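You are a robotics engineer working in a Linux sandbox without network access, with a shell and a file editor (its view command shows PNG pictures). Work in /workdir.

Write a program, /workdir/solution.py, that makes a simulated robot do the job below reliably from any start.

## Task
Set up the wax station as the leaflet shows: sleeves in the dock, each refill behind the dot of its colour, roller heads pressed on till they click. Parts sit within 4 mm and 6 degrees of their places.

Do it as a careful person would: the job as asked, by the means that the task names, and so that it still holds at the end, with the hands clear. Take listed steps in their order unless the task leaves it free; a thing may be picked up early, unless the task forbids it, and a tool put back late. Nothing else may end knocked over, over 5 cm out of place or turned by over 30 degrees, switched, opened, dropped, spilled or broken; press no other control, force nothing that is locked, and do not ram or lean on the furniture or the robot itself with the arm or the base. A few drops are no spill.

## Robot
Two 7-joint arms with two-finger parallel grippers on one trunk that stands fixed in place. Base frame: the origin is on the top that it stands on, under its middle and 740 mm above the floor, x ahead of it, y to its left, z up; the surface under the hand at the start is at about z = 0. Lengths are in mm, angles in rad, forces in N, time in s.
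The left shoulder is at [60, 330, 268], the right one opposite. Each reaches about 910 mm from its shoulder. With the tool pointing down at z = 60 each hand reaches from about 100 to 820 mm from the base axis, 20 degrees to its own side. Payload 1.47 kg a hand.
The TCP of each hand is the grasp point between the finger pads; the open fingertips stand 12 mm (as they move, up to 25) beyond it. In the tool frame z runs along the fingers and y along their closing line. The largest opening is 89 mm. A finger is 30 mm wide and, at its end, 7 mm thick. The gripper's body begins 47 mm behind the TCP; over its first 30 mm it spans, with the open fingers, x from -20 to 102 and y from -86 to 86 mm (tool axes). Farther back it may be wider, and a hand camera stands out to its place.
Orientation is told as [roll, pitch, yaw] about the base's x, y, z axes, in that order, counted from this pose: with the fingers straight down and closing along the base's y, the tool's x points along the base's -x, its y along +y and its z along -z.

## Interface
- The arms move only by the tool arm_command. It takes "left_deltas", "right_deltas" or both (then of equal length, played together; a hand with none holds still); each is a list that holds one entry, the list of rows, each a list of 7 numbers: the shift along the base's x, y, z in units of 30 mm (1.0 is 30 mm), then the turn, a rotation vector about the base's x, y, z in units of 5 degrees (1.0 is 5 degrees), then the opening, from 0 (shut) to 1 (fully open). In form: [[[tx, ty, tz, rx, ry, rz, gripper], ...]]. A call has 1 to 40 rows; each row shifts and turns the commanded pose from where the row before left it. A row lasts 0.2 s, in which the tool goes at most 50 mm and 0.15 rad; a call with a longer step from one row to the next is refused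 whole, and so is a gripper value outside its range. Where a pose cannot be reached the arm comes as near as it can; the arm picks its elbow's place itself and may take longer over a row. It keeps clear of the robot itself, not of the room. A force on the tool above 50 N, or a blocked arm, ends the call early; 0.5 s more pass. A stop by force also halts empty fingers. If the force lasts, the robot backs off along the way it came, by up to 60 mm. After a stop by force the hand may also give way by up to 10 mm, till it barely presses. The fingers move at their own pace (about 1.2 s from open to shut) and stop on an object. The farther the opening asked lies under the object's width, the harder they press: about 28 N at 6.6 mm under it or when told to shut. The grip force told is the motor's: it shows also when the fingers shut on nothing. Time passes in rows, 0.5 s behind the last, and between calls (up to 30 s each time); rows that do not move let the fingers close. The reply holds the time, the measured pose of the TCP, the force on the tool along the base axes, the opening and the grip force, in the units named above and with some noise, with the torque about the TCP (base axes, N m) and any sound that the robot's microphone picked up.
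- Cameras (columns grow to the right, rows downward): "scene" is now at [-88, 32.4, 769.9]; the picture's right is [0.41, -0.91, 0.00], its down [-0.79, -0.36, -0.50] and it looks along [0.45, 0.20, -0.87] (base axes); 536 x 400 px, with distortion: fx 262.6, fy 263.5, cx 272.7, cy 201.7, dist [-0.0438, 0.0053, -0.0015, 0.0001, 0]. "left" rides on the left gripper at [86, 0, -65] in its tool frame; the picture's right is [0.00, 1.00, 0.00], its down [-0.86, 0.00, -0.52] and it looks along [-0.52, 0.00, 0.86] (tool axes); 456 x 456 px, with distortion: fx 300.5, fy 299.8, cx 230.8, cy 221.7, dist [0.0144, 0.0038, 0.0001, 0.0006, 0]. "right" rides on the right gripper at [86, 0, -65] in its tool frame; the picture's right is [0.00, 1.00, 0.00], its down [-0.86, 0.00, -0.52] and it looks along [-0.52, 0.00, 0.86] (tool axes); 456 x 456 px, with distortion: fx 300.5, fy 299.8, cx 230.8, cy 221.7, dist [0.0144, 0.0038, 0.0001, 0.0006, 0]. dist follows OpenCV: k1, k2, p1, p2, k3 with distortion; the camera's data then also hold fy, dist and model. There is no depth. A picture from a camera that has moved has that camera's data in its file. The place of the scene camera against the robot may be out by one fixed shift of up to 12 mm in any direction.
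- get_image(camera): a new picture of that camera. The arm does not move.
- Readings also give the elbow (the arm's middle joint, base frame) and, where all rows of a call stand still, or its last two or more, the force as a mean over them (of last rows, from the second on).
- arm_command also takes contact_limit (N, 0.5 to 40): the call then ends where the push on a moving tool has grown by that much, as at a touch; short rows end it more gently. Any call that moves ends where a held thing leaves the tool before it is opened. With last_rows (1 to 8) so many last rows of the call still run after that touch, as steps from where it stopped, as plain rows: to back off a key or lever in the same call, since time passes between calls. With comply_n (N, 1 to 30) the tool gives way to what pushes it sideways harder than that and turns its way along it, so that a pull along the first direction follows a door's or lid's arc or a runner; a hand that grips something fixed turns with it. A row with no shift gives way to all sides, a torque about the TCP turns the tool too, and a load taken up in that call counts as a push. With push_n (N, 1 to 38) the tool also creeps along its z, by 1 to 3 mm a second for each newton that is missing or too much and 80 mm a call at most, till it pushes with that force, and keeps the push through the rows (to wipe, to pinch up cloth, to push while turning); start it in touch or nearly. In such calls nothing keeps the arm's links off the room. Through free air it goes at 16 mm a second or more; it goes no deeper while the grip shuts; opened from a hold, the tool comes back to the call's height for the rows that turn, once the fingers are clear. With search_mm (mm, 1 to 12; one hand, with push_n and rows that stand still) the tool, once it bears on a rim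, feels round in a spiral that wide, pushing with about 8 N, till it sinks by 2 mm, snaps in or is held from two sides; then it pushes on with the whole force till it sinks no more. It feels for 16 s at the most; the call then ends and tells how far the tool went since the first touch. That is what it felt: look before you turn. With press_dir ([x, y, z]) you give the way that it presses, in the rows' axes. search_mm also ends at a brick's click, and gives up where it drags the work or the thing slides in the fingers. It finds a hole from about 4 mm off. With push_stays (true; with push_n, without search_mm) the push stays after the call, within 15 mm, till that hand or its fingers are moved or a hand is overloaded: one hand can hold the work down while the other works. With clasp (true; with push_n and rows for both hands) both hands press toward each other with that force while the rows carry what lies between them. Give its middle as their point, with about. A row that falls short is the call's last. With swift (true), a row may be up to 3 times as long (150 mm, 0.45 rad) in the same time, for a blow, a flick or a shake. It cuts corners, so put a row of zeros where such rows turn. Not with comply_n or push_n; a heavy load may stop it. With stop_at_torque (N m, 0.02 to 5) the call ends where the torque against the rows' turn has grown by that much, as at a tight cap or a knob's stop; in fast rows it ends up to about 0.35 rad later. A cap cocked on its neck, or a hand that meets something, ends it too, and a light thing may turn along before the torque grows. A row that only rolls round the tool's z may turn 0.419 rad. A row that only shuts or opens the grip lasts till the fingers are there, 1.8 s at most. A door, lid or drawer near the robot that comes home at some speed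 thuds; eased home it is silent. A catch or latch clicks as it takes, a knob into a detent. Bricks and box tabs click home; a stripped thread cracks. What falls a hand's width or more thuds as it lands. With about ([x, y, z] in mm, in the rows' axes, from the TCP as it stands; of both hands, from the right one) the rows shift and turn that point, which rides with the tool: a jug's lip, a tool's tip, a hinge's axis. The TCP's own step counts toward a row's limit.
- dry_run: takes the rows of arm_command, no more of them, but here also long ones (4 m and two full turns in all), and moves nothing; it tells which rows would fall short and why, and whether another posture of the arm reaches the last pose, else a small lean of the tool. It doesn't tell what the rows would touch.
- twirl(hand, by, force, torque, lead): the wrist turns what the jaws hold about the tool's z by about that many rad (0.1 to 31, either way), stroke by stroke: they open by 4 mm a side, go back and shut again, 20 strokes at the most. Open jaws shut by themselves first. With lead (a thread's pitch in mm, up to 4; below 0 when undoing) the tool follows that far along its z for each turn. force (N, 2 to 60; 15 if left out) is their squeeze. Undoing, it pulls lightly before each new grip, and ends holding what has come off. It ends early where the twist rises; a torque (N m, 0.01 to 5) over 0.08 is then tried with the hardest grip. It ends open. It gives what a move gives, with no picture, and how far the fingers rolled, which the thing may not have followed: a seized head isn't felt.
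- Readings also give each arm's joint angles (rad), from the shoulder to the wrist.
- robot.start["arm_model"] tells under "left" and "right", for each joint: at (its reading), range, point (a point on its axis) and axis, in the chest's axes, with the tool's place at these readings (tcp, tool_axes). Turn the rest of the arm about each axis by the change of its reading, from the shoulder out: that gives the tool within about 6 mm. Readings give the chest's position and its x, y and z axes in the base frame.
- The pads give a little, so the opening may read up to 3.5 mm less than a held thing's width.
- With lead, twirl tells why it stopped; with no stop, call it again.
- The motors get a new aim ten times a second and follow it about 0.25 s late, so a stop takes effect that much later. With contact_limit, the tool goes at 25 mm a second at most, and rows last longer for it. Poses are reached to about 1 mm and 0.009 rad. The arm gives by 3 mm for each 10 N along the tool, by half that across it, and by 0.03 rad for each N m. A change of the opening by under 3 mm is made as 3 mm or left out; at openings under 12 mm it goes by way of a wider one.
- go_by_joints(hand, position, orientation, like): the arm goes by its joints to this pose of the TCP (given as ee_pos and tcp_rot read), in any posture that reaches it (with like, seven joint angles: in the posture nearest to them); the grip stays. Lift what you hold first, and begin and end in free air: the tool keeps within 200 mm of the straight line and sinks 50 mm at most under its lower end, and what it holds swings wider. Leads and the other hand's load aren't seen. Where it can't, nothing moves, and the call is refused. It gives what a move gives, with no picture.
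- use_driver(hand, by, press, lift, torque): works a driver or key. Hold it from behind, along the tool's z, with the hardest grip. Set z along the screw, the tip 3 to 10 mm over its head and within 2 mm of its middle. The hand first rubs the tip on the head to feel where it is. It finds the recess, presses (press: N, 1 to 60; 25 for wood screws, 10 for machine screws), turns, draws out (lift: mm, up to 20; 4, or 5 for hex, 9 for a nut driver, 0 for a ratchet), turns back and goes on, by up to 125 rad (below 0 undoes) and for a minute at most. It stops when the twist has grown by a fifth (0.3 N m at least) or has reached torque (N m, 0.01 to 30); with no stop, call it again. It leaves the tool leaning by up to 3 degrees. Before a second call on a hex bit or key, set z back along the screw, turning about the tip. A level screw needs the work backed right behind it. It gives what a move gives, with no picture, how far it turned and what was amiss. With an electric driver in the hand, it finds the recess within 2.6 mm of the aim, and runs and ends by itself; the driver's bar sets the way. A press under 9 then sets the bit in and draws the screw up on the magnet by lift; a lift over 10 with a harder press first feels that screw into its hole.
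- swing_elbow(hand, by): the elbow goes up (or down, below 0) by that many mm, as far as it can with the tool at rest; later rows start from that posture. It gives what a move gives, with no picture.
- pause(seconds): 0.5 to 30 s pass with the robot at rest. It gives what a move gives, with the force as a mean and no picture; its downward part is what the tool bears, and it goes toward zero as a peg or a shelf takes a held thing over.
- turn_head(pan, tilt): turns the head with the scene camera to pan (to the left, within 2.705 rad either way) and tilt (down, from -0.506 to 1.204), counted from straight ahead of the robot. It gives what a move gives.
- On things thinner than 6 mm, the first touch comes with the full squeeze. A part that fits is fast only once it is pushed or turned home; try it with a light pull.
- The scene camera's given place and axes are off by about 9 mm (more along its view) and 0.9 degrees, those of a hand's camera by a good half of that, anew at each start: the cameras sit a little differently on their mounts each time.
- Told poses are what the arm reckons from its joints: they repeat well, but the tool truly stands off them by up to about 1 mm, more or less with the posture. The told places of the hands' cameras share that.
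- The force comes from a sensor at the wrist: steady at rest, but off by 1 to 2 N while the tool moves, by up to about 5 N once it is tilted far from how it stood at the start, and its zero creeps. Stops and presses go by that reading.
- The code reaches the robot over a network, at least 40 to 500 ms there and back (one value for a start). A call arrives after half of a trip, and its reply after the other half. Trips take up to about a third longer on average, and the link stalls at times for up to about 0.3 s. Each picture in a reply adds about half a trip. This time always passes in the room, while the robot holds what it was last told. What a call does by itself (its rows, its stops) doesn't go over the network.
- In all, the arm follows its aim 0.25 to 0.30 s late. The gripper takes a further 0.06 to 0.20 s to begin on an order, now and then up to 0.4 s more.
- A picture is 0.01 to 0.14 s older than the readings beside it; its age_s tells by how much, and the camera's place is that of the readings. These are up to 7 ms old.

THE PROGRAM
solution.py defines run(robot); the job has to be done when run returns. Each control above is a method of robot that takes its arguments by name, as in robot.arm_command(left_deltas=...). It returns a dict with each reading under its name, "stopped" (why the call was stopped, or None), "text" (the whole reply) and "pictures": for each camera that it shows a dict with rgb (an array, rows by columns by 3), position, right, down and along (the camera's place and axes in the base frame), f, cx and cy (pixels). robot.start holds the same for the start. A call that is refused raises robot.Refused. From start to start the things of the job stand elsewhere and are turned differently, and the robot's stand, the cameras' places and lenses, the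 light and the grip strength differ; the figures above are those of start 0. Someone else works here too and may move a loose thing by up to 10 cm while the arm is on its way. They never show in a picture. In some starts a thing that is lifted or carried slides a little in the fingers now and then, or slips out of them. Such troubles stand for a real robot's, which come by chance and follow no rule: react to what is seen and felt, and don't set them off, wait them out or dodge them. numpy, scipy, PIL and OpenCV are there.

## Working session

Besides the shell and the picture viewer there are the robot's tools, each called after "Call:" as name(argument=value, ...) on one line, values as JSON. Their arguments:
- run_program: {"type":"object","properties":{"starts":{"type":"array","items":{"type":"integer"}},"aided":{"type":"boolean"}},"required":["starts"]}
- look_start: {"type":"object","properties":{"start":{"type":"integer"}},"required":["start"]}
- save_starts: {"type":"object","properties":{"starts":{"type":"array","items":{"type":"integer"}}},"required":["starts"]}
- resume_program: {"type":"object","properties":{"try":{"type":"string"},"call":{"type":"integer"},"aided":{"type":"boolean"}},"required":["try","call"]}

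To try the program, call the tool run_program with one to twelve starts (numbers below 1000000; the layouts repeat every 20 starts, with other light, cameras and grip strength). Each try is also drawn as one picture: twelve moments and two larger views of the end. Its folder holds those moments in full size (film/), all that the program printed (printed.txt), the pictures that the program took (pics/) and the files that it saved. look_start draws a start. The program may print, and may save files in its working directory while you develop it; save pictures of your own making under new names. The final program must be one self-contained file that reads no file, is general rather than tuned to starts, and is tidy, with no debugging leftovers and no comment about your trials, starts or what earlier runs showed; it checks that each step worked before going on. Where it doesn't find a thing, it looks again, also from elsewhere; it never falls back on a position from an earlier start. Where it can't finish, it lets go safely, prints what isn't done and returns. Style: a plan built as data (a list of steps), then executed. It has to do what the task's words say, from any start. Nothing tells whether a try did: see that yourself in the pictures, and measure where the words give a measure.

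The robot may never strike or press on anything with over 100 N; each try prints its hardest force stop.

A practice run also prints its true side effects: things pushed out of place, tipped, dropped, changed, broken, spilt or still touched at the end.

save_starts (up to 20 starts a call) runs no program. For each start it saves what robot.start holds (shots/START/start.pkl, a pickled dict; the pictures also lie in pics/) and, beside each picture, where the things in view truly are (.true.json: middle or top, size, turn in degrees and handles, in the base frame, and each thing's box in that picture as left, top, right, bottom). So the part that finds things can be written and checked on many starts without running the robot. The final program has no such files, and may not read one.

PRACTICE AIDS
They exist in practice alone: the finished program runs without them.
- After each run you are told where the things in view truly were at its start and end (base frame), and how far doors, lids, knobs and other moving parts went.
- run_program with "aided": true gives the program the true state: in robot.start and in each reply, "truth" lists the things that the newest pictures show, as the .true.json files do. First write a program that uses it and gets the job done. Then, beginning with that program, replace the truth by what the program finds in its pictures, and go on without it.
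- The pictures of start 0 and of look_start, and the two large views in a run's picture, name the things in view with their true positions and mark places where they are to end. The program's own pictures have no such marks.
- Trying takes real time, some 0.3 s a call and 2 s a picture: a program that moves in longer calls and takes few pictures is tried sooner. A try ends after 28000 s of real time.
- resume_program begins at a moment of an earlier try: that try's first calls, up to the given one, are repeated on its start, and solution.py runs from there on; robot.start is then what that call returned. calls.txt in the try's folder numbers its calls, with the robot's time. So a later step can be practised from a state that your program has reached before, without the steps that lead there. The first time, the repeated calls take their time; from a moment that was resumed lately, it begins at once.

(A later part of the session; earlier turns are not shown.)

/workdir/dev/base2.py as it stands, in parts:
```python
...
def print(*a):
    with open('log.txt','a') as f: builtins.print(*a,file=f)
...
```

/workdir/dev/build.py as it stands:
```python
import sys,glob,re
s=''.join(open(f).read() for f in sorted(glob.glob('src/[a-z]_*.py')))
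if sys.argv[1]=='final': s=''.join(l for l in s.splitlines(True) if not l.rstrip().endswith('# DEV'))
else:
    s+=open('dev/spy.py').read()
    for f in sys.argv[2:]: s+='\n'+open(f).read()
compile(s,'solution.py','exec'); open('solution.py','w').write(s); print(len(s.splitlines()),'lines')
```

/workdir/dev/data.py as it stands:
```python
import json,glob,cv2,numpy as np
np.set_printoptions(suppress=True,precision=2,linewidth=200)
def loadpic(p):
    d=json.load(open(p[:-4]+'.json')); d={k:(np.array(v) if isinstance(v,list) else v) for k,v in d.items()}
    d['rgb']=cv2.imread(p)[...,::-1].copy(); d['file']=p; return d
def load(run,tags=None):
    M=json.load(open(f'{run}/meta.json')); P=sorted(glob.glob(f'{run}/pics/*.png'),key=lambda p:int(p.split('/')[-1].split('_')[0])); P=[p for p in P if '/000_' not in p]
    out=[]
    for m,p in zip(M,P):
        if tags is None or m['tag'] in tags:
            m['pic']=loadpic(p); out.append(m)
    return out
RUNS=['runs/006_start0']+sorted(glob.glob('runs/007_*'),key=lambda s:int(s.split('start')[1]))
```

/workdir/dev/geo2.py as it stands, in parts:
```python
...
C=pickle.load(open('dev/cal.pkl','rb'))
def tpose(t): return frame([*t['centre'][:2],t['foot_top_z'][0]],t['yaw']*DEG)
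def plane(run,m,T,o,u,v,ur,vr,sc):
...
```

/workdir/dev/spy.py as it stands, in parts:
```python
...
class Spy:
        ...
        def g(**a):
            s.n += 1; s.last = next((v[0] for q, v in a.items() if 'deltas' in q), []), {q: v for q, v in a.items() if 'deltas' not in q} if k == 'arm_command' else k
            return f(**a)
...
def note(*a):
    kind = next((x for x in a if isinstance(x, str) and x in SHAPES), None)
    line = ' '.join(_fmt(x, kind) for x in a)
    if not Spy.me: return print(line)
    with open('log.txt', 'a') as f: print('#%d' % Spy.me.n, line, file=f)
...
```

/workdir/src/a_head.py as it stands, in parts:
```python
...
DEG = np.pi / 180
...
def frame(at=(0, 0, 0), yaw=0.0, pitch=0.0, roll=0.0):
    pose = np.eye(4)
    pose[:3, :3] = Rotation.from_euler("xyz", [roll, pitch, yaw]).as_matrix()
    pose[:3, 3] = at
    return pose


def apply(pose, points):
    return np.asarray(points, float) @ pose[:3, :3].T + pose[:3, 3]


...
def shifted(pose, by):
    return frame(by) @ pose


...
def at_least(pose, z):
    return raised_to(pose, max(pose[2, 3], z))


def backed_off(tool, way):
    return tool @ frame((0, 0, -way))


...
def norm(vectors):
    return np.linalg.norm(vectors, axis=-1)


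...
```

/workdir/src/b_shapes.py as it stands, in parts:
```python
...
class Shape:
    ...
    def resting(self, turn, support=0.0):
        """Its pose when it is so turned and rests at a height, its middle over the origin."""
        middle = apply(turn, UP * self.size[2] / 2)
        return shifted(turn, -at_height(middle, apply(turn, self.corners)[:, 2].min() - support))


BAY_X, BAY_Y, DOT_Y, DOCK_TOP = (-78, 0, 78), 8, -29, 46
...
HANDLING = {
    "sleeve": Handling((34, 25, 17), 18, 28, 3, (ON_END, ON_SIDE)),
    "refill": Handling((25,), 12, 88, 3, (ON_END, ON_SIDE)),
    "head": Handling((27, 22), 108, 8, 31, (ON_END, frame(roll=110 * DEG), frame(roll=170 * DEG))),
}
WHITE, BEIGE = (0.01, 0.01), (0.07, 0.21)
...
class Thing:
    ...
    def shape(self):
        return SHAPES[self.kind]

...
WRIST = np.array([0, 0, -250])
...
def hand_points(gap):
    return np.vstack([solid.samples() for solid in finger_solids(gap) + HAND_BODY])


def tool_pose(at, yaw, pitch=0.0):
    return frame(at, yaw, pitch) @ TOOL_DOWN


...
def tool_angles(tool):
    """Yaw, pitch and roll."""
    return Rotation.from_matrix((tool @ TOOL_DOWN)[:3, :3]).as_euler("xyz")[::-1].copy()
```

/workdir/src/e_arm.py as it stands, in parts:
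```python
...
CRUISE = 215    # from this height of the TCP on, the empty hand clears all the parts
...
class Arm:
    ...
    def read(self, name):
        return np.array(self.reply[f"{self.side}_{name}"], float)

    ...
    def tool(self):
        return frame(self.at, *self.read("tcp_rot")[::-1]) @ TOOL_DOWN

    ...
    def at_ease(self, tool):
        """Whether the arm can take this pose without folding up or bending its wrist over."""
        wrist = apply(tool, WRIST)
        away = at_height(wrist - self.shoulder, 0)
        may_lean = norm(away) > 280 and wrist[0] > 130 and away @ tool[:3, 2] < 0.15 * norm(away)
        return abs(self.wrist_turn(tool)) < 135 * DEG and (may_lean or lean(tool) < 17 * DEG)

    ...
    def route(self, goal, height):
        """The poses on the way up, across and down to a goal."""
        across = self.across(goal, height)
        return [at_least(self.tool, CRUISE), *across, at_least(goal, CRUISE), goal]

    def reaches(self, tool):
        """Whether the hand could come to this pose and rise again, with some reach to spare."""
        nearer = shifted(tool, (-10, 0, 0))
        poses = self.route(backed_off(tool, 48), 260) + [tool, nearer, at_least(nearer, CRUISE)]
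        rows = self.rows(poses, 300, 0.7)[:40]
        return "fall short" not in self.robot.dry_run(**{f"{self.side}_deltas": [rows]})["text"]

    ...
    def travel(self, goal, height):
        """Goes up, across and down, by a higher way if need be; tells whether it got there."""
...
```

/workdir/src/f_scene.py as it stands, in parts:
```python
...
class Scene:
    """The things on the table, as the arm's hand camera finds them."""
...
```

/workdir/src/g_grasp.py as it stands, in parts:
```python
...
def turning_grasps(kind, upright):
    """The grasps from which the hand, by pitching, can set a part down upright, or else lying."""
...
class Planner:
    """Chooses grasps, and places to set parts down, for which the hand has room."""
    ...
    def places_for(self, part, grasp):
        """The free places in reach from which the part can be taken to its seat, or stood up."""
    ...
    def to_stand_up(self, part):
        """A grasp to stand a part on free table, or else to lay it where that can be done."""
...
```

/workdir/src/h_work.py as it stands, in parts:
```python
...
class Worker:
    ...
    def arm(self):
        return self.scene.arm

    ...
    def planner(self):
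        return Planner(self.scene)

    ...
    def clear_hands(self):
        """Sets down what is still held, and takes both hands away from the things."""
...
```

```bash
cd /workdir; ls runs/035_start217; ls runs/035_start217/pics | wc -l; python3 - <<'EOF'
import json,glob,numpy as np
for f in sorted(glob.glob('/workdir/runs/035_start217/pics/*_left.json'))[60:125]:
    d=json.load(open(f)); print(f.split('/')[-1][:4],np.round(d['position']),np.round(d['along'],2),end=' | ')
EOF
```

```text
calls.txt
film
film.png
pics
printed.txt
solution.py
472
145_ [285. 242. 337.] [-0.02  0.52 -0.86] | 148_ [286. 189. 330.] [-0.01  0.52 -0.86] | 156_ [242. 275. 290.] [ 0.52  0.01 -0.85] | 158_ [162. 273. 288.] [ 0.52  0.01 -0.85] | 160_ [ 258. -234.  293.] [ 0.33  0.49 -0.81] | 162_ [ 320. -174.  312.] [-0.23  0.15 -0.96] | 166_ [ 324. -248.  236.] [-0.11  0.51 -0.86] | 170_ [ 323. -249.  188.] [-0.11  0.51 -0.86] | 173_ [288. 165. 360.] [-0.02  0.52 -0.86] | 175_ [290. 110. 330.] [-0.02  0.52 -0.86] | 183_ [244. 196. 289.] [ 0.52  0.01 -0.85] | 186_ [164. 193. 288.] [ 0.52  0.02 -0.85] | 188_ [230. -94. 295.] [ 0.33  0.49 -0.81] | 190_ [291. -34. 314.] [-0.23  0.15 -0.96] | 193_ [ 292. -109.  236.] [-0.1   0.51 -0.85] | 198_ [ 293. -109.  188.] [-0.11  0.5  -0.86] | 201_ [290.  86. 360.] [-0.02  0.52 -0.85] | 203_ [291.  30. 330.] [-0.02  0.52 -0.85] | 211_ [247. 117. 289.] [ 0.52  0.01 -0.86] | 213_ [167. 115. 289.] [ 0.52  0.01 -0.85] | 215_ [ 133. -130.  270.] [ 0.32  0.5  -0.81] | 217_ [217. -48. 300.] [-0.23  0.15 -0.96] | 221_ [ 213. -119.  145.] [-0.11  0.5  -0.86] | 225_ [ 213. -119.   97.] [-0.11  0.5  -0.86] | 228_ [287. 243. 280.] [-0.02  0.52 -0.86] | 230_ [287. 187. 270.] [-0.01  0.52 -0.86] | 248_ [243. 274. 289.] [ 0.52  0.01 -0.85] | 250_ [164. 272. 288.] [ 0.52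  0.01 -0.85] | 253_ [ 308. -173.  273.] [-0.49  0.32 -0.81] | 255_ [ 198. -134.  300.] [ 0.15  0.24 -0.96] | 258_ [ 230. -196.  145.] [-0.11  0.5  -0.86] | 262_ [ 231. -197.   97.] [-0.12  0.5  -0.86] | 269_ [ 310. -217.  428.] [ 0.    0.1  -0.99] | 271_ [310. -27. 428.] [ 0.    0.1  -0.99] | 273_ [310. 163. 428.] [ 0.01  0.11 -0.99] | 275_ [309. 353. 429.] [ 0.01  0.11 -0.99] | 277_ [310. 543. 429.] [ 0.    0.11 -0.99] | 280_ [ 324. -252.  271.] [-0.5   0.32 -0.81] | 282_ [ 214. -212.  300.] [ 0.15  0.23 -0.96] | 285_ [ 247. -274.  146.] [-0.11  0.51 -0.86] | 289_ [ 248. -275.   98.] [-0.11  0.5  -0.86] | 292_ [288. 164. 302.] [-0.01  0.52 -0.86] | 295_ [290. 109. 270.] [-0.02  0.51 -0.86] | 314_ [245. 195. 288.] [ 0.52  0.01 -0.86] | 316_ [164. 193. 288.] [ 0.52  0.01 -0.85] | 319_ [168. -36. 272.] [ 0.38  0.45 -0.81] | 321_ [264.  37. 300.] [-0.22  0.18 -0.96] | 323_ [339. -80. 255.] [-0.42  0.59 -0.69] | 325_ [312. 202. 254.] [-0.3  -0.66 -0.69] | 331_ [252. -62. 120.] [-0.05  0.68 -0.73] | 335_ [254. -53.  72.] [-0.06  0.68 -0.73] | 345_ [ 54.  -2. 271.] [ 0.54  0.25 -0.81] | 347_ [171.  24. 300.] [-0.11  0.25 -0.96] | 349_ [ -0.  21. 255.] [ 0.71  0.12 -0.69] | 351_ [266. -77. 255.] [-0.46  0.55 -0.69] | 386_ [244.  20. 138.] [-0.51  0.19 -0.84] | 390_ [242.  20.  89.] [-0.52  0.19 -0.83] | 400_ [ 94. -16. 271.] [ 0.48  0.34 -0.81] | 402_ [206.  29. 300.] [-0.16  0.22 -0.96] | 404_ [294. 174. 254.] [-0.46 -0.55 -0.69] | 406_ [ 245. -102.  254.] [-0.25  0.68 -0.69] | 467_ [175. -36. 138.] [ 0.1   0.54 -0.83] | 472_ [175. -36.  88.] [ 0.11  0.56 -0.82] | 481_ [303.  78. 272.] [-0.57 -0.15 -0.81] | 483_ [196.  23. 300.] [-0.07  0.27 -0.96] | 
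```

View /workdir/runs/035_start217/film.png

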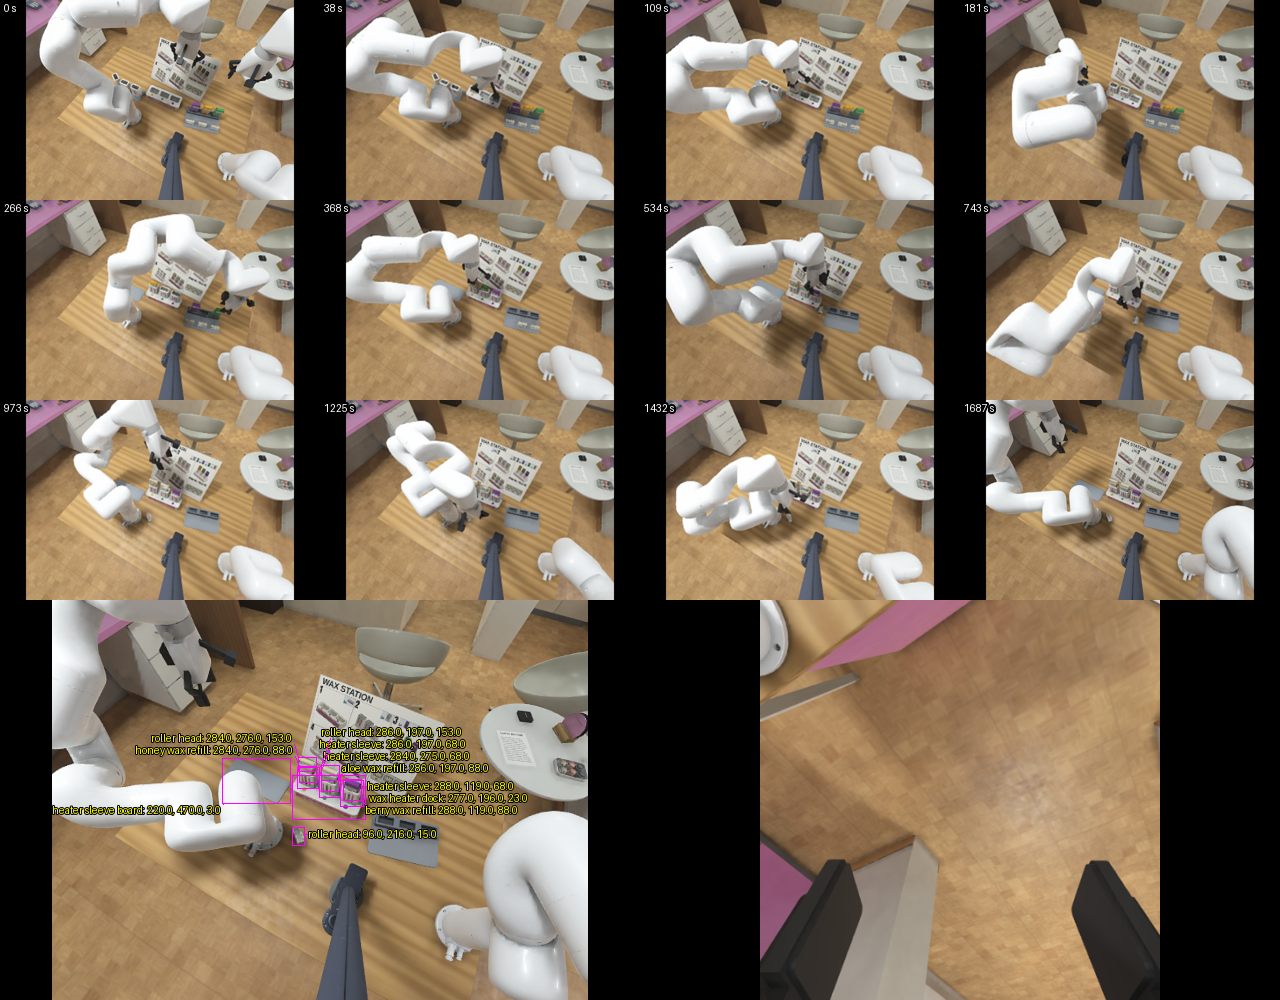

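```bash
cd /workdir && python3 - <<'EOF'
import glob,cv2,numpy as np
F=[f for f in sorted(glob.glob('/workdir/runs/035_start217/pics/???_left.png')) if 318<int(f.split('/')[-1][:3])<700]
print([f.split('/')[-1][:3] for f in F])
I=[]
for f in F[:40]:
    im=cv2.resize(cv2.imread(f),(228,228),interpolation=cv2.INTER_AREA); cv2.putText(im,f.split('/')[-1][:3],(3,14),0,.5,(0,0,255),1); I.append(im)
while len(I)%8: I.append(I[0]*0)
cv2.imwrite('pics/a.png',np.vstack([np.hstack(I[i:i+8]) for i in range(0,len(I),8)]))
EOF
```

```text
['319', '321', '323', '325', '331', '335', '345', '347', '349', '351', '386', '390', '400', '402', '404', '406', '467', '472', '481', '483', '485', '488', '493', '497', '506', '508', '511', '513', '574', '578', '588', '590', '592', '594', '656', '661', '670', '672', '674', '676']
```

View /workdir/pics/a.png

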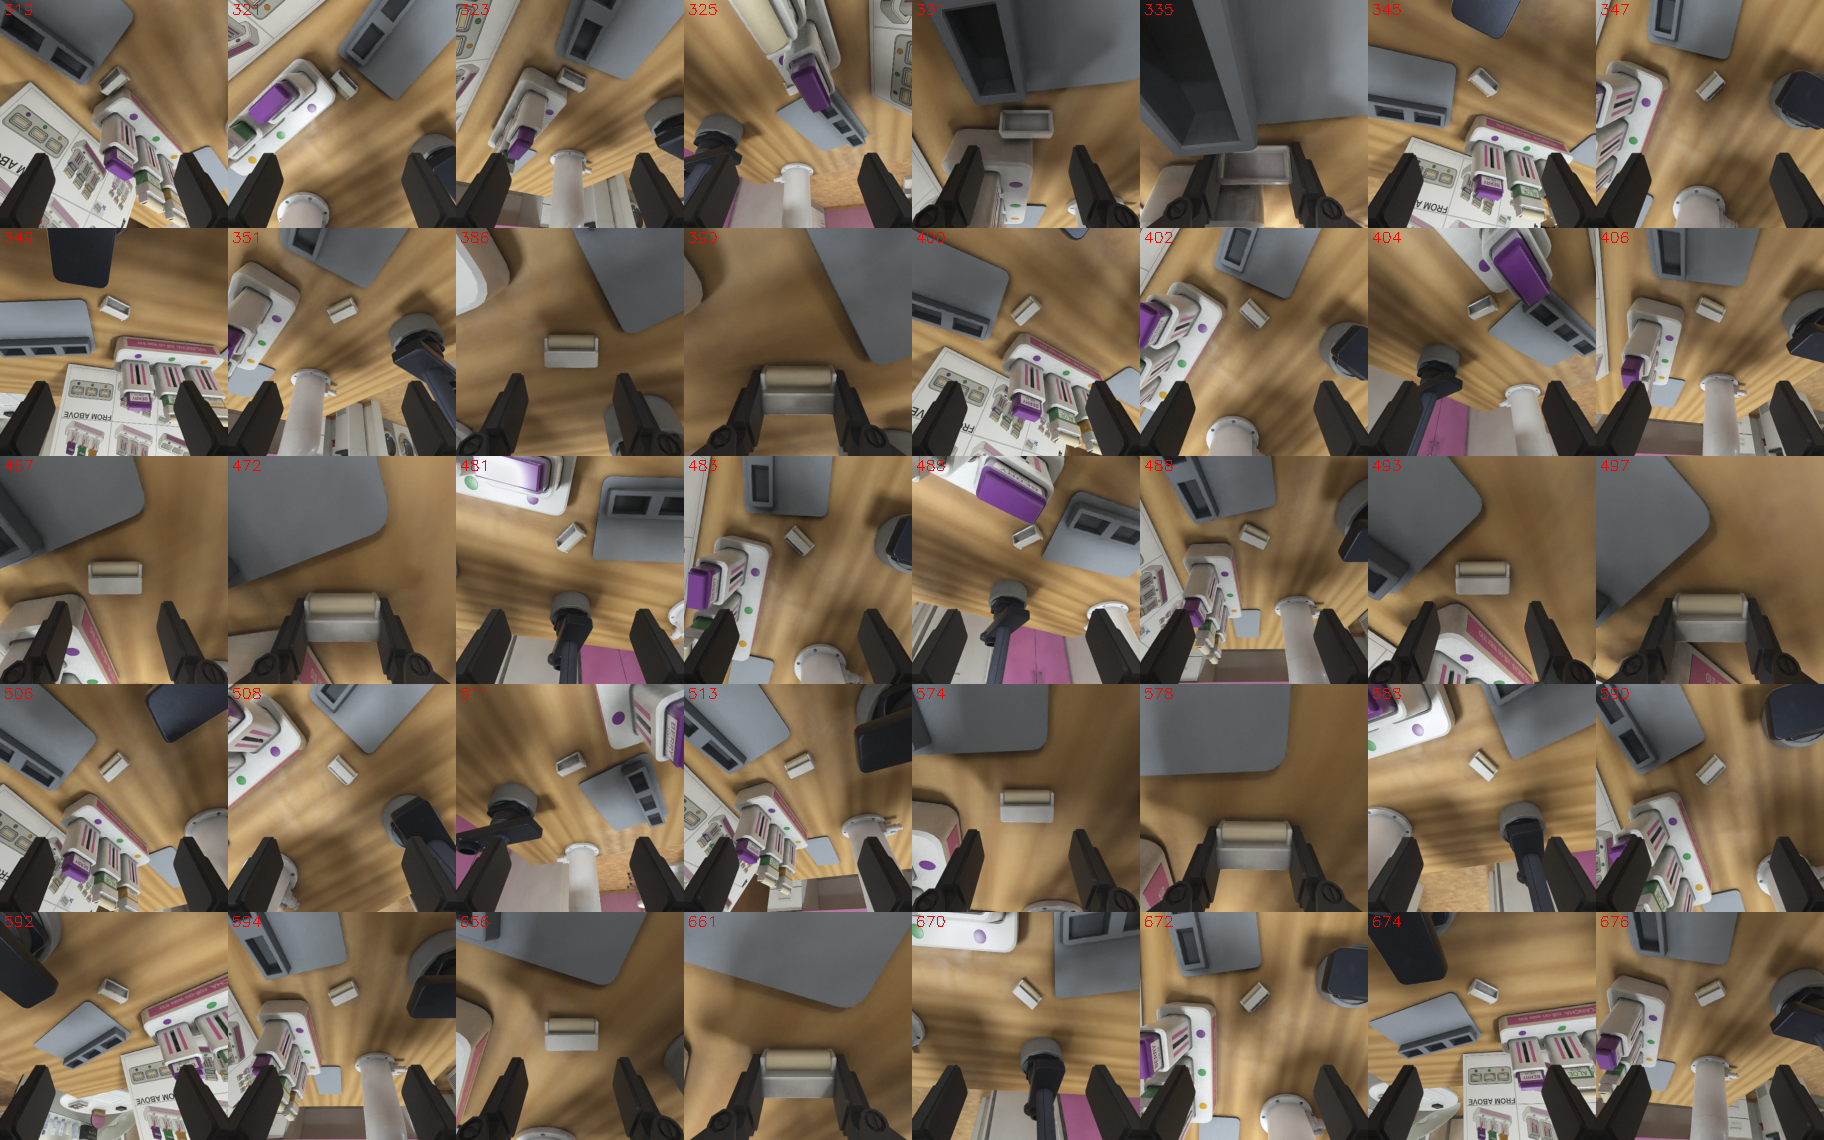

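```bash
cd /workdir && cat > dev/plan1.py <<'EOF'
def scene_from(worker, L, stage):
    S = worker.scene
    S.dock.pose = frame((*L['dock'][:2], 0), L['dock'][2] * DEG)
    for t in S.furniture: t.pose = frame((*L[t.kind][:2], 0), L[t.kind][2] * DEG)
    S.parts = []
    for k, (kind, z) in enumerate((('sleeve', 18), ('refill', 30), ('head', 138))):
        for i, x in enumerate(BAY_X):
            p = Thing(kind, WHITE); S.parts.append(p)
            if 3 * k + i < stage: p.pose = S.dock.pose @ frame((x, BAY_Y, z)); p.seated = True
    return S
def run(robot):
    robot = Spy(robot); worker = Worker(robot); robot.worker = worker
    worker.clear_hands()
    S = scene_from(worker, dict(dock=(277, 196, -89), rack=(250, -103, -78), board=(220, 470, -90), leaflet=(479, 155, -94)), 8)
    part = S.parts[8]; arm = worker.left
    def reaches(tool):
        nearer = shifted(tool, (-10, 0, 0))
        poses = arm.route(backed_off(tool, 48), 260) + [tool, nearer, at_least(nearer, CRUISE)]
        rows = arm.rows(poses, 300, 0.7)[:40]
        text = robot.dry_run(left_deltas=[rows])["text"]
        note("   dry", tool[:3, 3].round(), (tool_angles(tool) / DEG).round(), "wrist", apply(tool, WRIST).round(), len(rows), text.replace("\n", " ")[:330])
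        return "fall short" not in text
    arm.reaches = reaches
    for yaw in (20, 110, 200, 290):
        part.pose = frame((190, 50, 0), yaw * DEG) @ part.shape.resting(HANDLING['head'].fallen[1])
        note("CASE", yaw); g = worker.planner.to_stand_up(part); note("RESULT", g and g.rest[2, 2])
EOF
python3 dev/build.py dev dev/plan1.py && python3 -c "import solution"
```

```text
1595 lines
```

Call:
run_program(starts=[17], aided=true)

```text
start 17: the program ran to its end; ended at 41 s after 43 calls; force stops 0; side effects: none; picture: runs/036_start17/film.png
truly, at the start (base frame, mm): wax heater dock middle [277.0, 196.0, 23.0], turned -89.0 degrees; heater sleeve middle [231.0, 553.0, 56.0], turned 56.0 degrees; honey wax refill middle [289.0, -94.0, 66.0], turned -78.0 degrees; heater sleeve middle [220.0, 470.0, 56.0], turned -90.0 degrees; aloe wax refill middle [305.0, -165.0, 66.0], turned -78.0 degrees; heater sleeve middle [220.0, 382.0, 56.0], turned -90.0 degrees; berry wax refill middle [274.0, -24.0, 66.0], turned -78.0 degrees; roller head middle [194.0, -33.0, 21.0], turned -78.0 degrees; roller head middle [211.0, -112.0, 21.0], turned -78.0 degrees; roller head middle [228.0, -190.0, 21.0], turned -78.0 degrees; wax station leaflet middle [479.0, 155.0, 133.0], turned -94.0 degrees; wax refill board middle [250.0, -103.0, 15.0], turned -78.0 degrees
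truly, at the end (base frame, mm): wax heater dock middle [277.0, 196.0, 23.0], turned -89.0 degrees; heater sleeve middle [231.0, 553.0, 56.0], turned 56.0 degrees; honey wax refill middle [289.0, -94.0, 66.0], turned -78.0 degrees; heater sleeve middle [220.0, 470.0, 56.0], turned -90.0 degrees; aloe wax refill middle [305.0, -165.0, 66.0], turned -78.0 degrees; heater sleeve middle [220.0, 382.0, 56.0], turned -90.0 degrees; berry wax refill middle [274.0, -24.0, 66.0], turned -78.0 degrees; roller head middle [194.0, -33.0, 21.0], turned -78.0 degrees; roller head middle [211.0, -112.0, 21.0], turned -78.0 degrees; roller head middle [228.0, -190.0, 21.0], turned -78.0 degrees; wax station leaflet middle [479.0, 155.0, 133.0], turned -94.0 degrees; wax refill board middle [250.0, -103.0, 15.0], turned -78.0 degrees
```

```bash
cd /workdir && cp final_v2.py solution.py; sed 's/\.00//g' runs/036_start17/log.txt | cut -c1-330; sed -n 404,470p runs/035_start217/calls.txt | awk '{print $4}' | uniq -c
```

```text
#2 CASE 20
#3    dry [192 44 37] [110 -25 0] wrist [228 -56 264] 10 every row is in reach
#4    dry [124 -155 31] [90 0 0] wrist [124 -155 281] 10 left hand would fall short: row 10 (row 10: the arm would meet the other arm; short by 53.0 mm and 0.0 rad; another posture of the arm reaches the last pose)
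#5    dry [393 -203 31] [90 0 0] wrist [393 -203 281] 10 every row is in reach
#6    dry [422 -192 29] [20 55 0] wrist [615 -122 173] 10 left hand would fall short: row 6, 7 (row 6: the arm is stretched; short by 44.0 mm and 0.0 rad; another posture of the arm reaches the last pose)
#7    dry [363 -253 31] [90 0 0] wrist [363 -253 281] 10 every row is in reach
#8    dry [392 -242 29] [20 55 0] wrist [585 -172 173] 10 left hand would fall short: row 6, 7, 8, 10 (row 6: the arm is stretched; short by 51.0 mm and 0.0 rad; no clear posture reaches the last pose from here; it does with the tool turned by [-0.14, -0.052, 0.209] rad about the base axes)
#9    dry [153 -253 31] [90 0 0] wrist [153 -253 281] 10 left hand would fall short: row 5, 6, 7, 8, 9, 10 (row 5: the arm would meet the other arm; short by 9.0 mm and 0.035 rad; no clear posture reaches the last pose from here)
#10    dry [124 -205 31] [90 0 0] wrist [124 -205 281] 10 left hand would fall short: row 6, 7, 8, 9, 10 (row 6: the arm would meet the other arm; short by 41.0 mm and 0.017 rad; no clear posture reaches the last pose from here; it does with the tool turned by [-0.524, 0.0, 0.0] rad about the base axes)
#11    dry [392 -200 31] [90 0 0] wrist [392 -200 281] 10 every row is in reach
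#12    dry [424 -200 29] [-0 55 -0] wrist [628 -200 173] 10 left hand would fall short: row 6, 7, 8, 9, 10 (row 6: the arm is stretched; short by 126.0 mm and 0.0 rad; no clear posture reaches the last pose from here; it does with the tool turned by [-0.297, 0.0, 0.436] rad about the base axes)
#13    dry [407 -247 31] [90 0 0] wrist [407 -247 281] 10 every row is in reach
#14    dry [378 -258 29] [-160 55 0] wrist [185 -328 173] 13 left hand would fall short: row 10, 11, 12, 13 (row 10: the arm would meet the other arm; short by 132.0 mm and 0.0 rad; another posture of the arm reaches the last pose)
#15    dry [393 -253 31] [90 0 0] wrist [393 -253 281] 10 every row is in reach
#16    dry [422 -242 29] [20 55 0] wrist [615 -172 173] 10 left hand would fall short: row 6, 7, 8, 9, 10 (row 6: the arm is stretched; short by 75.0 mm and 0.0 rad; no clear posture reaches the last pose from here; it does with the tool turned by [-0.279, -0.105, 0.436] rad about the base axes)
#17    dry [362 -250 31] [90 0 0] wrist [362 -250 281] 10 every row is in reach
#18    dry [394 -250 29] [-0 55 -0] wrist [598 -250 173] 10 left hand would fall short: row 6, 7, 8, 9, 10 (row 6: the arm is stretched; short by 136.0 mm and 0.0 rad; no clear posture reaches the last pose from here)
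#19    dry [122 -150 31] [90 0 0] wrist [122 -150 281] 10 left hand would fall short: row 10 (row 10: the arm would meet the other arm; short by 50.0 mm and 0.0 rad; another posture of the arm reaches the last pose)
#20    dry [376 -245 31] [90 0 0] wrist [376 -245 281] 10 every row is in reach
#21    dry [352 -265 29] [-140 55 0] wrist [195 -397 173] 13 left hand would fall short: row 9, 10, 11, 12, 13 (row 9: the arm is stretched; short by 68.0 mm and 0.0 rad; no clear posture reaches the last pose from here; it does with the tool turned by [-0.227, -0.192, -0.436] rad about the base axes)
#22    dry [406 -245 31] [90 0 0] wrist [406 -245 281] 10 every row is in reach
#23    dry [382 -265 29] [-140 55 0] wrist [225 -397 173] 13 left hand would fall short: row 9, 10, 11, 12, 13 (row 9: the arm is stretched; short by 71.0 mm and 0.0 rad; no clear posture reaches the last pose from here; it does with the tool turned by [-0.227, -0.192, -0.436] rad about the base axes)
#24    dry [392 -250 31] [90 0 0] wrist [392 -250 281] 10 every row is in reach
#25    dry [424 -250 29] [-0 55 -0] wrist [628 -250 173] 10 left hand would fall short: row 6, 7, 8, 9, 10 (row 6: the arm is stretched; short by 156.0 mm and 0.0 rad; no clear posture reaches the last pose from here)
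#26    dry [124 -255 31] [90 0 0] wrist [124 -255 281] 11 left hand would fall short: row 6, 7, 8, 9, 10, 11 (row 6: the arm would meet the other arm; short by 29.0 mm and 0.105 rad; no clear posture reaches the last pose from here)
#27    dry [122 -200 31] [90 0 0] wrist [122 -200 281] 10 left hand would fall short: row 6, 7, 8, 9, 10 (row 6: the arm would meet the other arm; short by 40.0 mm and 0.0 rad; no clear posture reaches the last pose from here; it does with the tool turned by [-0.524, 0.0, 0.0] rad about the base axes)
#28    dry [123 -253 31] [90 0 0] wrist [123 -253 281] 11 left hand would fall short: row 6, 7, 8, 9, 10, 11 (row 6: the arm would meet the other arm; short by 31.0 mm and 0.105 rad; no clear posture reaches the last pose from here)
#29    dry [123 -197 31] [90 0 0] wrist [123 -197 281] 10 left hand would fall short: row 6, 7, 8, 9, 10 (row 6: the arm would meet the other arm; short by 37.0 mm and 0.0 rad; no clear posture reaches the last pose from here; it does with the tool turned by [-0.262, 0.0, 0.0] rad about the base axes)
#30    dry [122 -250 31] [90 0 0] wrist [122 -250 281] 11 left hand would fall short: row 6, 7, 8, 9, 10, 11 (row 6: the arm would meet the other arm; short by 30.0 mm and 0.105 rad; no clear posture reaches the last pose from here)
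#31    dry [123 -247 31] [90 0 0] wrist [123 -247 281] 11 left hand would fall short: row 6, 7, 8, 9, 10, 11 (row 6: the arm would meet the other arm; short by 28.0 mm and 0.087 rad; no clear posture reaches the last pose from here)
#32    dry [190 51 27] [110 -15 0] wrist [212 -10 269] 10 every row is in reach
#33    dry [187 46 34] [60 -25 0] wrist [135 -46 260] 9 every row is in reach
#34    dry [190 51 27] [60 -15 0] wrist [158 -6 269] 9 every row is in reach
#34 RESULT -0.34
#34 CASE 110
#35    dry [186 49 28] [20 0 -0] wrist [186 49 278] 9 every row is in reach
#36    dry [166 48 37] [160 -25 0] wrist [266 12 264] 12 every row is in reach
#37    dry [156 51 28] [-20 0 0] wrist [156 51 278] 9 every row is in reach
#37 RESULT -0.34
#37 CASE 200
#38    dry [192 44 27] [110 -10 -0] wrist [207 3 274] 10 every row is in reach
#39    dry [166 48 37] [160 -25 0] wrist [266 12 264] 12 every row is in reach
#40    dry [154 52 27] [-20 -10 0] wrist [113 67 274] 9 every row is in reach
#40 RESULT -0.34
#40 CASE 290
#41    dry [194 51 28] [20 0 0] wrist [194 51 278] 9 every row is in reach
#42    dry [187 46 34] [60 -25 -0] wrist [135 -46 260] 9 every row is in reach
#43    dry [192 54 28] [60 0 0] wrist [192 54 278] 9 every row is in reach
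#43 RESULT -0.34
     21 dry_run
      1 arm_command
      1 get_image
      3 arm_command
      1 get_image
      1 arm_command
      2 dry_run
      5 arm_command
      1 get_image
      1 arm_command
      1 get_image
      1 arm_command
      1 get_image
      1 arm_command
      1 get_image
      3 dry_run
      1 arm_command
      1 get_image
      3 arm_command
      1 get_image
      1 arm_command
      2 dry_run
      5 arm_command
      1 get_image
      1 arm_command
      1 get_image
      1 arm_command
      1 get_image
      1 arm_command
      1 get_image
      1 dry_run
```

```bash
cd /workdir && cat > dev/plan2.py <<'EOF'
import re
def code(text):
    if "fall short" not in text: return "."
    why = re.search(r"\(row \d+: ([^;]*);", text).group(1); WHY.setdefault(why, chr(97 + len(WHY)))
    return WHY[why].upper() if "another posture" in text else WHY[why]
WHY = {}
def run(robot):
    robot = Spy(robot); worker = Worker(robot); robot.worker = worker
    worker.clear_hands(); arm = worker.left
    arm.travel(tool_pose((260, 60, 300), 90 * DEG), 300)
    note("parked", worker.right.read("elbow"), worker.right.read("joint angles"))
    for p in ((96, 216), (35, 219), (-20, 200), (160, 330), (60, 445), (20, 110), (90, 0), (20, -110), (96, -216), (35, -219), (-20, -200), (160, -330)):
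        note("POINT", p)
        for pitch in (-45, -30, -15, 0, 15, 30, 45):
            line = ""
            for yaw in range(0, 360, 30):
                tool = tool_pose((*p, 28), yaw * DEG, pitch * DEG)
                poses = arm.route(backed_off(tool, 48), 260) + [tool]
                line += code(robot.dry_run(left_deltas=[arm.rows(poses, 300, 0.7)[:40]])["text"]) + ("e" if arm.at_ease(tool) else " ") + " "
            note("%4d" % pitch, line)
    note(WHY)
EOF
python3 dev/build.py dev dev/plan2.py && python3 -c "import solution"
```

```text
1590 lines
```

Call:
run_program(starts=[17], aided=true)

```text
start 17: the program ran to its end; ended at 74 s after 1011 calls; force stops 0; side effects: none; picture: runs/037_start17/film.png
truly, at the start (base frame, mm): wax heater dock middle [277.0, 196.0, 23.0], turned -89.0 degrees; heater sleeve middle [231.0, 553.0, 56.0], turned 56.0 degrees; honey wax refill middle [289.0, -94.0, 66.0], turned -78.0 degrees; heater sleeve middle [220.0, 470.0, 56.0], turned -90.0 degrees; aloe wax refill middle [305.0, -165.0, 66.0], turned -78.0 degrees; heater sleeve middle [220.0, 382.0, 56.0], turned -90.0 degrees; berry wax refill middle [274.0, -24.0, 66.0], turned -78.0 degrees; roller head middle [194.0, -33.0, 21.0], turned -78.0 degrees; roller head middle [211.0, -112.0, 21.0], turned -78.0 degrees; roller head middle [228.0, -190.0, 21.0], turned -78.0 degrees; wax station leaflet middle [479.0, 155.0, 133.0], turned -94.0 degrees; wax refill board middle [250.0, -103.0, 15.0], turned -78.0 degrees
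truly, at the end (base frame, mm): wax heater dock middle [277.0, 196.0, 23.0], turned -89.0 degrees; heater sleeve middle [231.0, 553.0, 56.0], turned 56.0 degrees; honey wax refill middle [289.0, -94.0, 66.0], turned -78.0 degrees; heater sleeve middle [220.0, 470.0, 56.0], turned -90.0 degrees; aloe wax refill middle [305.0, -165.0, 66.0], turned -78.0 degrees; heater sleeve middle [220.0, 382.0, 56.0], turned -90.0 degrees; berry wax refill middle [274.0, -24.0, 66.0], turned -78.0 degrees; roller head middle [194.0, -33.0, 21.0], turned -78.0 degrees; roller head middle [211.0, -112.0, 21.0], turned -78.0 degrees; roller head middle [228.0, -190.0, 21.0], turned -78.0 degrees; wax station leaflet middle [479.0, 155.0, 133.0], turned -94.0 degrees; wax refill board middle [250.0, -103.0, 15.0], turned -78.0 degrees
```

```bash
cd /workdir && cp final_v2.py solution.py; cut -d' ' -f2- runs/037_start17/log.txt
```

```text
parked [-129.10 -437.10 472.20] [0.36 -0.95 -0.71 2.20 -0.56 1.72 -1.25]
POINT (96, 216)
 -45 a  a  A  .  .e .  a  a  a  a  a  a  
 -30 a  a  .  .  .  .  a  a  a  a  a  a  
 -15 ae ae Ae .e .e Ae ae ae ae a  a  ae 
   0 ae ae ae Ae Ae ae ae ae a  a  a  ae 
  15 ae ae ae ae ae ae ae a  B  a  a  a  
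  30 a  a  a  a  a  a  a  a  .  A  .  .  
  45 a  a  a  a  c  a  a  a  A  .  .  .  
POINT (35, 219)
 -45 a  a  A  .  .  a  a  a  a  a  a  a  
 -30 a  a  .  .  .  a  a  a  a  a  a  a  
 -15 ae ae Ae Ae Ae ae ae ae a  a  ae ae 
   0 ae ae ae ae ae ae ae a  a  a  ae ae 
  15 ae ae ae ae ae ae a  a  a  a  a  ae 
  30 a  a  a  a  a  a  a  a  a  a  .  a  
  45 a  a  a  c  c  a  a  a  A  D  .  a  
POINT (-20, 200)
 -45 .  A  A  a  .  .  a  a  a  a  a  a  
 -30 .  .  .  .  .  .  a  a  a  a  a  a  
 -15 .e .e .e .e .e ae ae a  a  ae ae ae 
   0 ee Ee Ee Ee Ee ae ee A  a  a  Ee ae 
  15 ae ae ae ae ae ae .  .  a  .  .e ae 
  30 a  a  c  a  a  a  .  .  A  .  .  .  
  45 a  a  c  c  a  a  .  .  A  a  .  .  
POINT (160, 330)
 -45 a  a  a  a  a  a  .  a  a  a  a  a  
 -30 a  a  a  a  a  a  .  a  a  a  a  a  
 -15 a  ae ae ae ae ae ae ae ae ae ae ae 
   0 a  a  ae ae ae ae ae ae ae ae ae a  
  15 a  a  ae ae ae ae ae ae ae ae a  a  
  30 a  a  a  a  a  a  c  a  a  a  a  a  
  45 .  a  a  a  a  a  a  a  a  a  a  a  
POINT (60, 445)
 -45 a  a  a  a  a  a  a  a  .e .  .  a  
 -30 a  a  a  a  a  a  a  a  .  .  .  a  
 -15 ae ae ae a  ae ae ae ae .e .e .e ae 
   0 ae ae a  a  a  ae ae ae ae ae ae ae 
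  15 ae b  a  a  a  ae ae ae ae ae ae ae 
  30 a  a  .  a  .  a  a  a  a  a  a  a  
  45 a  a  .  .  .  a  a  c  a  a  a  a  
POINT (20, 110)
 -45 a  a  a  a  a  ae .  A  a  a  F  .  
 -30 a  a  a  a  A  a  .  A  a  a  f  .  
 -15 ae Ae ae ae .e ae Ae Ae A  E  .e .e 
   0 ae .e ae ae .e .e ae .  .  .  .e .e 
  15 .e .e Ee Ee .e .e ae .  .  .  .  ae 
  30 .  A  a  e  F  .  a  a  a  a  A  a  
  45 .  A  a  c  F  .  a  a  a  a  a  ae 
POINT (90, 0)
 -45 a  a  g  g  ae .e .e .e a  a  a  a  
 -30 a  a  a  a  ae .e .e .e a  a  a  a  
 -15 ae ae ae ae ae .e .e .e a  a  a  Ae 
   0 ae .e ae ae ae .e .e .e a  a  a  .e 
  15 ae .e ae ae ae ae ae ae a  d  a  .e 
  30 .e .e a  a  a  a  a  a  a  h  a  .e 
  45 .e .e a  e  a  a  a  a  g  g  a  .  
POINT (20, -110)
 -45 a  G  g  g  g  Ge ae ae a  a  a  a  
 -30 a  G  g  g  g  G  ae a  a  a  a  a  
 -15 ae Ge Ge ge ge Ge ae ae .  a  ae Ae 
   0 ae .e .e Ge Ge .e ae .e .  a  a  .e 
  15 ae ae .e .e Ae ae ae G  G  g  g  Ge 
  30 ae a  A  a  a  a  a  A  a  g  g  G  
  45 ae ae a  a  a  a  a  A  G  g  g  Ge 
POINT (96, -216)
 -45 g  g  g  g  ge ge ae .e .  G  G  g  
 -30 g  g  g  g  ge ge ge .e .  G  G  g  
 -15 ge ge ge ge ge ge ge .e G  G  G  ge 
   0 ge ge ge ge ge ge ge ge g  g  g  ge 
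  15 ge Ge ge ge Ge ge ge ge g  g  g  ge 
  30 ge Ge G  G  G  g  g  g  g  g  g  ge 
  45 ae .e .  G  G  a  g  a  a  g  g  ge 
POINT (35, -219)
 -45 g  g  g  g  g  ge ge g  .  A  G  g  
 -30 g  g  g  g  g  ge ge g  G  G  G  g  
 -15 ge ge ge ge ge ge ge ge G  G  g  ge 
   0 ge ge ge ge ge ge ge ge g  g  g  ge 
  15 ge ge ge ge ge ge ge g  g  g  g  ge 
  30 ge g  G  g  g  g  g  g  g  g  g  ge 
  45 ge g  G  A  A  a  g  g  a  g  g  ge 
POINT (-20, -200)
 -45 G  g  g  g  g  ge ge G  G  a  A  A  
 -30 G  g  g  g  g  g  g  G  G  A  A  G  
 -15 Ge ge ge ge ge ge ge ge G  G  Ge Ge 
   0 ge ge ge ge ge ge ge g  g  g  ge ge 
  15 ge ge Ge Ge Ge Ge Ge g  g  g  g  ge 
  30 g  G  G  G  A  A  A  g  g  g  g  g  
  45 ge G  G  a  A  A  A  a  a  g  g  ge 
POINT (160, -330)
 -45 g  g  g  ie ie ie Ie ae a  g  g  g  
 -30 g  g  g  ge ge ge .e ae g  g  g  g  
 -15 ge ge ge ge ge ge ae ae g  g  g  ge 
   0 ge ge ge ge ge ge ge ge g  g  g  ge 
  15 ge ge ge ge ge ge ge ge g  g  g  ge 
  30 ge ge g  g  g  g  g  g  g  g  g  ge 
  45 Ie ae a  g  g  g  g  g  g  i  i  ie 
{"the arm would meet the robot's body": 'a', 'joint 4, 7 at its end (1 is at the shoulder)': 'b', 'joint 2 at its end (1 is at the shoulder)': 'c', 'joint 1, 7 at its end (1 is at the shoulder)': 'd', 'joint 2, 4 at its end (1 is at the shoulder)': 'e', 'joint 1, 4 at its end (1 is at the shoulder)': 'f', 'the arm would meet the other arm': 'g', 'joint 1 at its end (1 is at the shoulder)': 'h', 'the arm is stretched': 'i'}
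```

```bash
cd /workdir && cat > dev/layouts.py <<'EOF'
import json,glob
L={}
for s in range(20):
    T={}
    for f in glob.glob(f'shots/{s}/pics/*.true.json'):
        for t in json.load(open(f))['things']: T[(t['name'],tuple(t['centre']))]=t
    d={'parts':[]}
    for t in T.values():
        n=t['name']; kind='rack' if 'refill board' in n else 'board' if 'board' in n else 'dock' if 'dock' in n else 'sleeve' if 'sleeve' in n else 'refill' if 'refill' in n else 'head' if 'head' in n else 'leaflet'
        if kind in('sleeve','refill','head'): d['parts'].append((kind,*t['centre'][:2],t['foot_top_z'][0],t['yaw']))
        else: d[kind]=(*t['centre'][:2],t['yaw'])
    if 'board' not in d:
        P=[p for p in d['parts'] if p[0]=='sleeve']; d['board']=(round(sum(p[1] for p in P)/len(P)),round(sum(p[2] for p in P)/len(P)),-90)
    L[s]=d; print(s,len(d['parts']),d.get('dock'),d.get('rack'),d.get('leaflet'))
open('dev/_layouts.py','w').write('LAYOUTS='+repr(L)+'''
def scene_from(S, L, stage):
    """stage parts are seated; gives the next part."""
    S.dock.pose = frame((*L['dock'][:2], 0), L['dock'][2] * DEG)
    for t in S.furniture: t.pose = frame((*L[t.kind][:2], 0), L[t.kind][2] * DEG)
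    S.parts = []
    for k, (kind, z) in enumerate((('sleeve', 18), ('refill', 30), ('head', 138))):
        P = [p for p in L['parts'] if p[0] == kind] * 3
        for i, x in enumerate(BAY_X):
            p = Thing(kind, WHITE); S.parts.append(p)
            if 3 * k + i < stage: p.pose = S.dock.pose @ frame((x, BAY_Y, z)); p.seated = True
            elif P: p.pose = frame(P[i][1:4], P[i][4] * DEG)
    return S.parts[stage]
''')
EOF
python3 dev/layouts.py; cat > dev/t22.py <<'EOF'
exec(open('dev/lib.py').read()); exec(open('dev/spy.py').read()); exec(open('dev/_layouts.py').read())
class R: start=pickle.load(open('shots/0/start.pkl','rb'))
def model(arm,tool):
    for t in (tool,at_least(backed_off(tool,48),CRUISE)):
        w=apply(t,WRIST)-arm.shoulder
        if norm(w[:2])>np.sqrt(max(632**2-w[2]**2,0))+72-15: return False
    P=apply(tool,hand_points(60))
    return norm(P[:,:2]-[60,-330*arm.mirror]).min()>110 and norm(P[:,:2]-[60,330*arm.mirror]).min()>70 and norm(P[:,:2]).min()>55
def mk(side='left'):
    arm=Arm(R,side); arm.reaches=lambda t:model(arm,t); return Scene(arm)
if __name__=='__main__':
  for s in map(int,sys.argv[1:]):
    out=[]
    for stage in (2,3,5,6,8):
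        S=mk(); part=scene_from(S,LAYOUTS[s],stage); P=Planner(S)
        g=min(turning_grasps(part.kind,True),key=lambda g:abs(tool_angles(g.tool(g.rest))[1]-55*DEG)+abs(g.rest[2,2]-(.866 if part.kind=='head' else 1))+(g.width<45)+g.cost/1e3)
        out.append(len(list(P.places_for(part,g))))
    print(s,out,flush=True)
EOF
(timeout 500 python3 dev/t22.py 0 1 2 3 4 5 6 7 8 9 > /tmp/a.txt &  timeout 500 python3 dev/t22.py 10 11 12 13 14 15 16 17 18 19 > /tmp/b.txt; wait); cat /tmp/a.txt /tmp/b.txt
```

```text
0 9 (366.0, 193.0, -73.0) (320.0, -90.0, -90.0) (572.0, 220.0, -93.0)
1 9 (383.0, 78.0, -101.0) (324.0, -202.0, -90.0) (588.0, 74.0, -91.0)
2 9 (349.0, 135.0, -91.0) (320.0, -140.0, -90.0) (582.0, 129.0, -92.0)
3 9 (335.0, 175.0, -79.0) (329.0, -104.0, -85.0) (558.0, 188.0, -91.0)
4 9 (383.0, 184.0, -95.0) (320.0, -90.0, -90.0) (567.0, 144.0, -89.0)
5 9 (398.0, 134.0, -92.0) (320.0, -140.0, -90.0) (573.0, 173.0, -89.0)
6 9 (399.0, 136.0, -94.0) (320.0, -140.0, -90.0) (567.0, 108.0, -90.0)
7 9 (346.0, 184.0, -85.0) (320.0, -90.0, -90.0) (530.0, 174.0, -92.0)
8 9 (338.0, 187.0, -89.0) (320.0, -90.0, -90.0) (551.0, 250.0, -94.0)
9 9 (331.0, 192.0, -96.0) (320.0, -90.0, -90.0) (543.0, 267.0, -97.0)
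10 9 (381.0, 188.0, -86.0) (320.0, -90.0, -90.0) (561.0, 188.0, -91.0)
11 9 (371.0, 192.0, -109.0) (335.0, -97.0, -85.0) (580.0, 188.0, -92.0)
12 9 (358.0, 201.0, -87.0) (320.0, -90.0, -90.0) (566.0, 240.0, -91.0)
13 9 (322.0, 139.0, -96.0) (320.0, -140.0, -90.0) (588.0, 165.0, -92.0)
14 9 (347.0, 172.0, -83.0) (320.0, -90.0, -90.0) (560.0, 278.0, -100.0)
15 9 (397.0, 179.0, -92.0) (320.0, -90.0, -90.0) (574.0, 197.0, -89.0)
16 9 (300.0, 191.0, -70.0) (270.0, -90.0, -90.0) (523.0, 183.0, -90.0)
17 9 (277.0, 196.0, -89.0) (250.0, -103.0, -78.0) (479.0, 155.0, -94.0)
18 9 (308.0, 94.0, -94.0) (270.0, -190.0, -90.0) (502.0, 136.0, -87.0)
19 9 (330.0, 85.0, -83.0) (320.0, -190.0, -90.0) (527.0, 102.0, -94.0)
0 [35, 45, 34, 6, 17]
1 [58, 61, 28, 9, 11]
2 [32, 42, 23, 2, 9]
3 [35, 41, 31, 3, 14]
10 [39, 49, 35, 3, 15]
11 [46, 51, 43, 4, 17]
12 [34, 43, 34, 5, 17]
13 [25, 24, 20, 3, 9]
```

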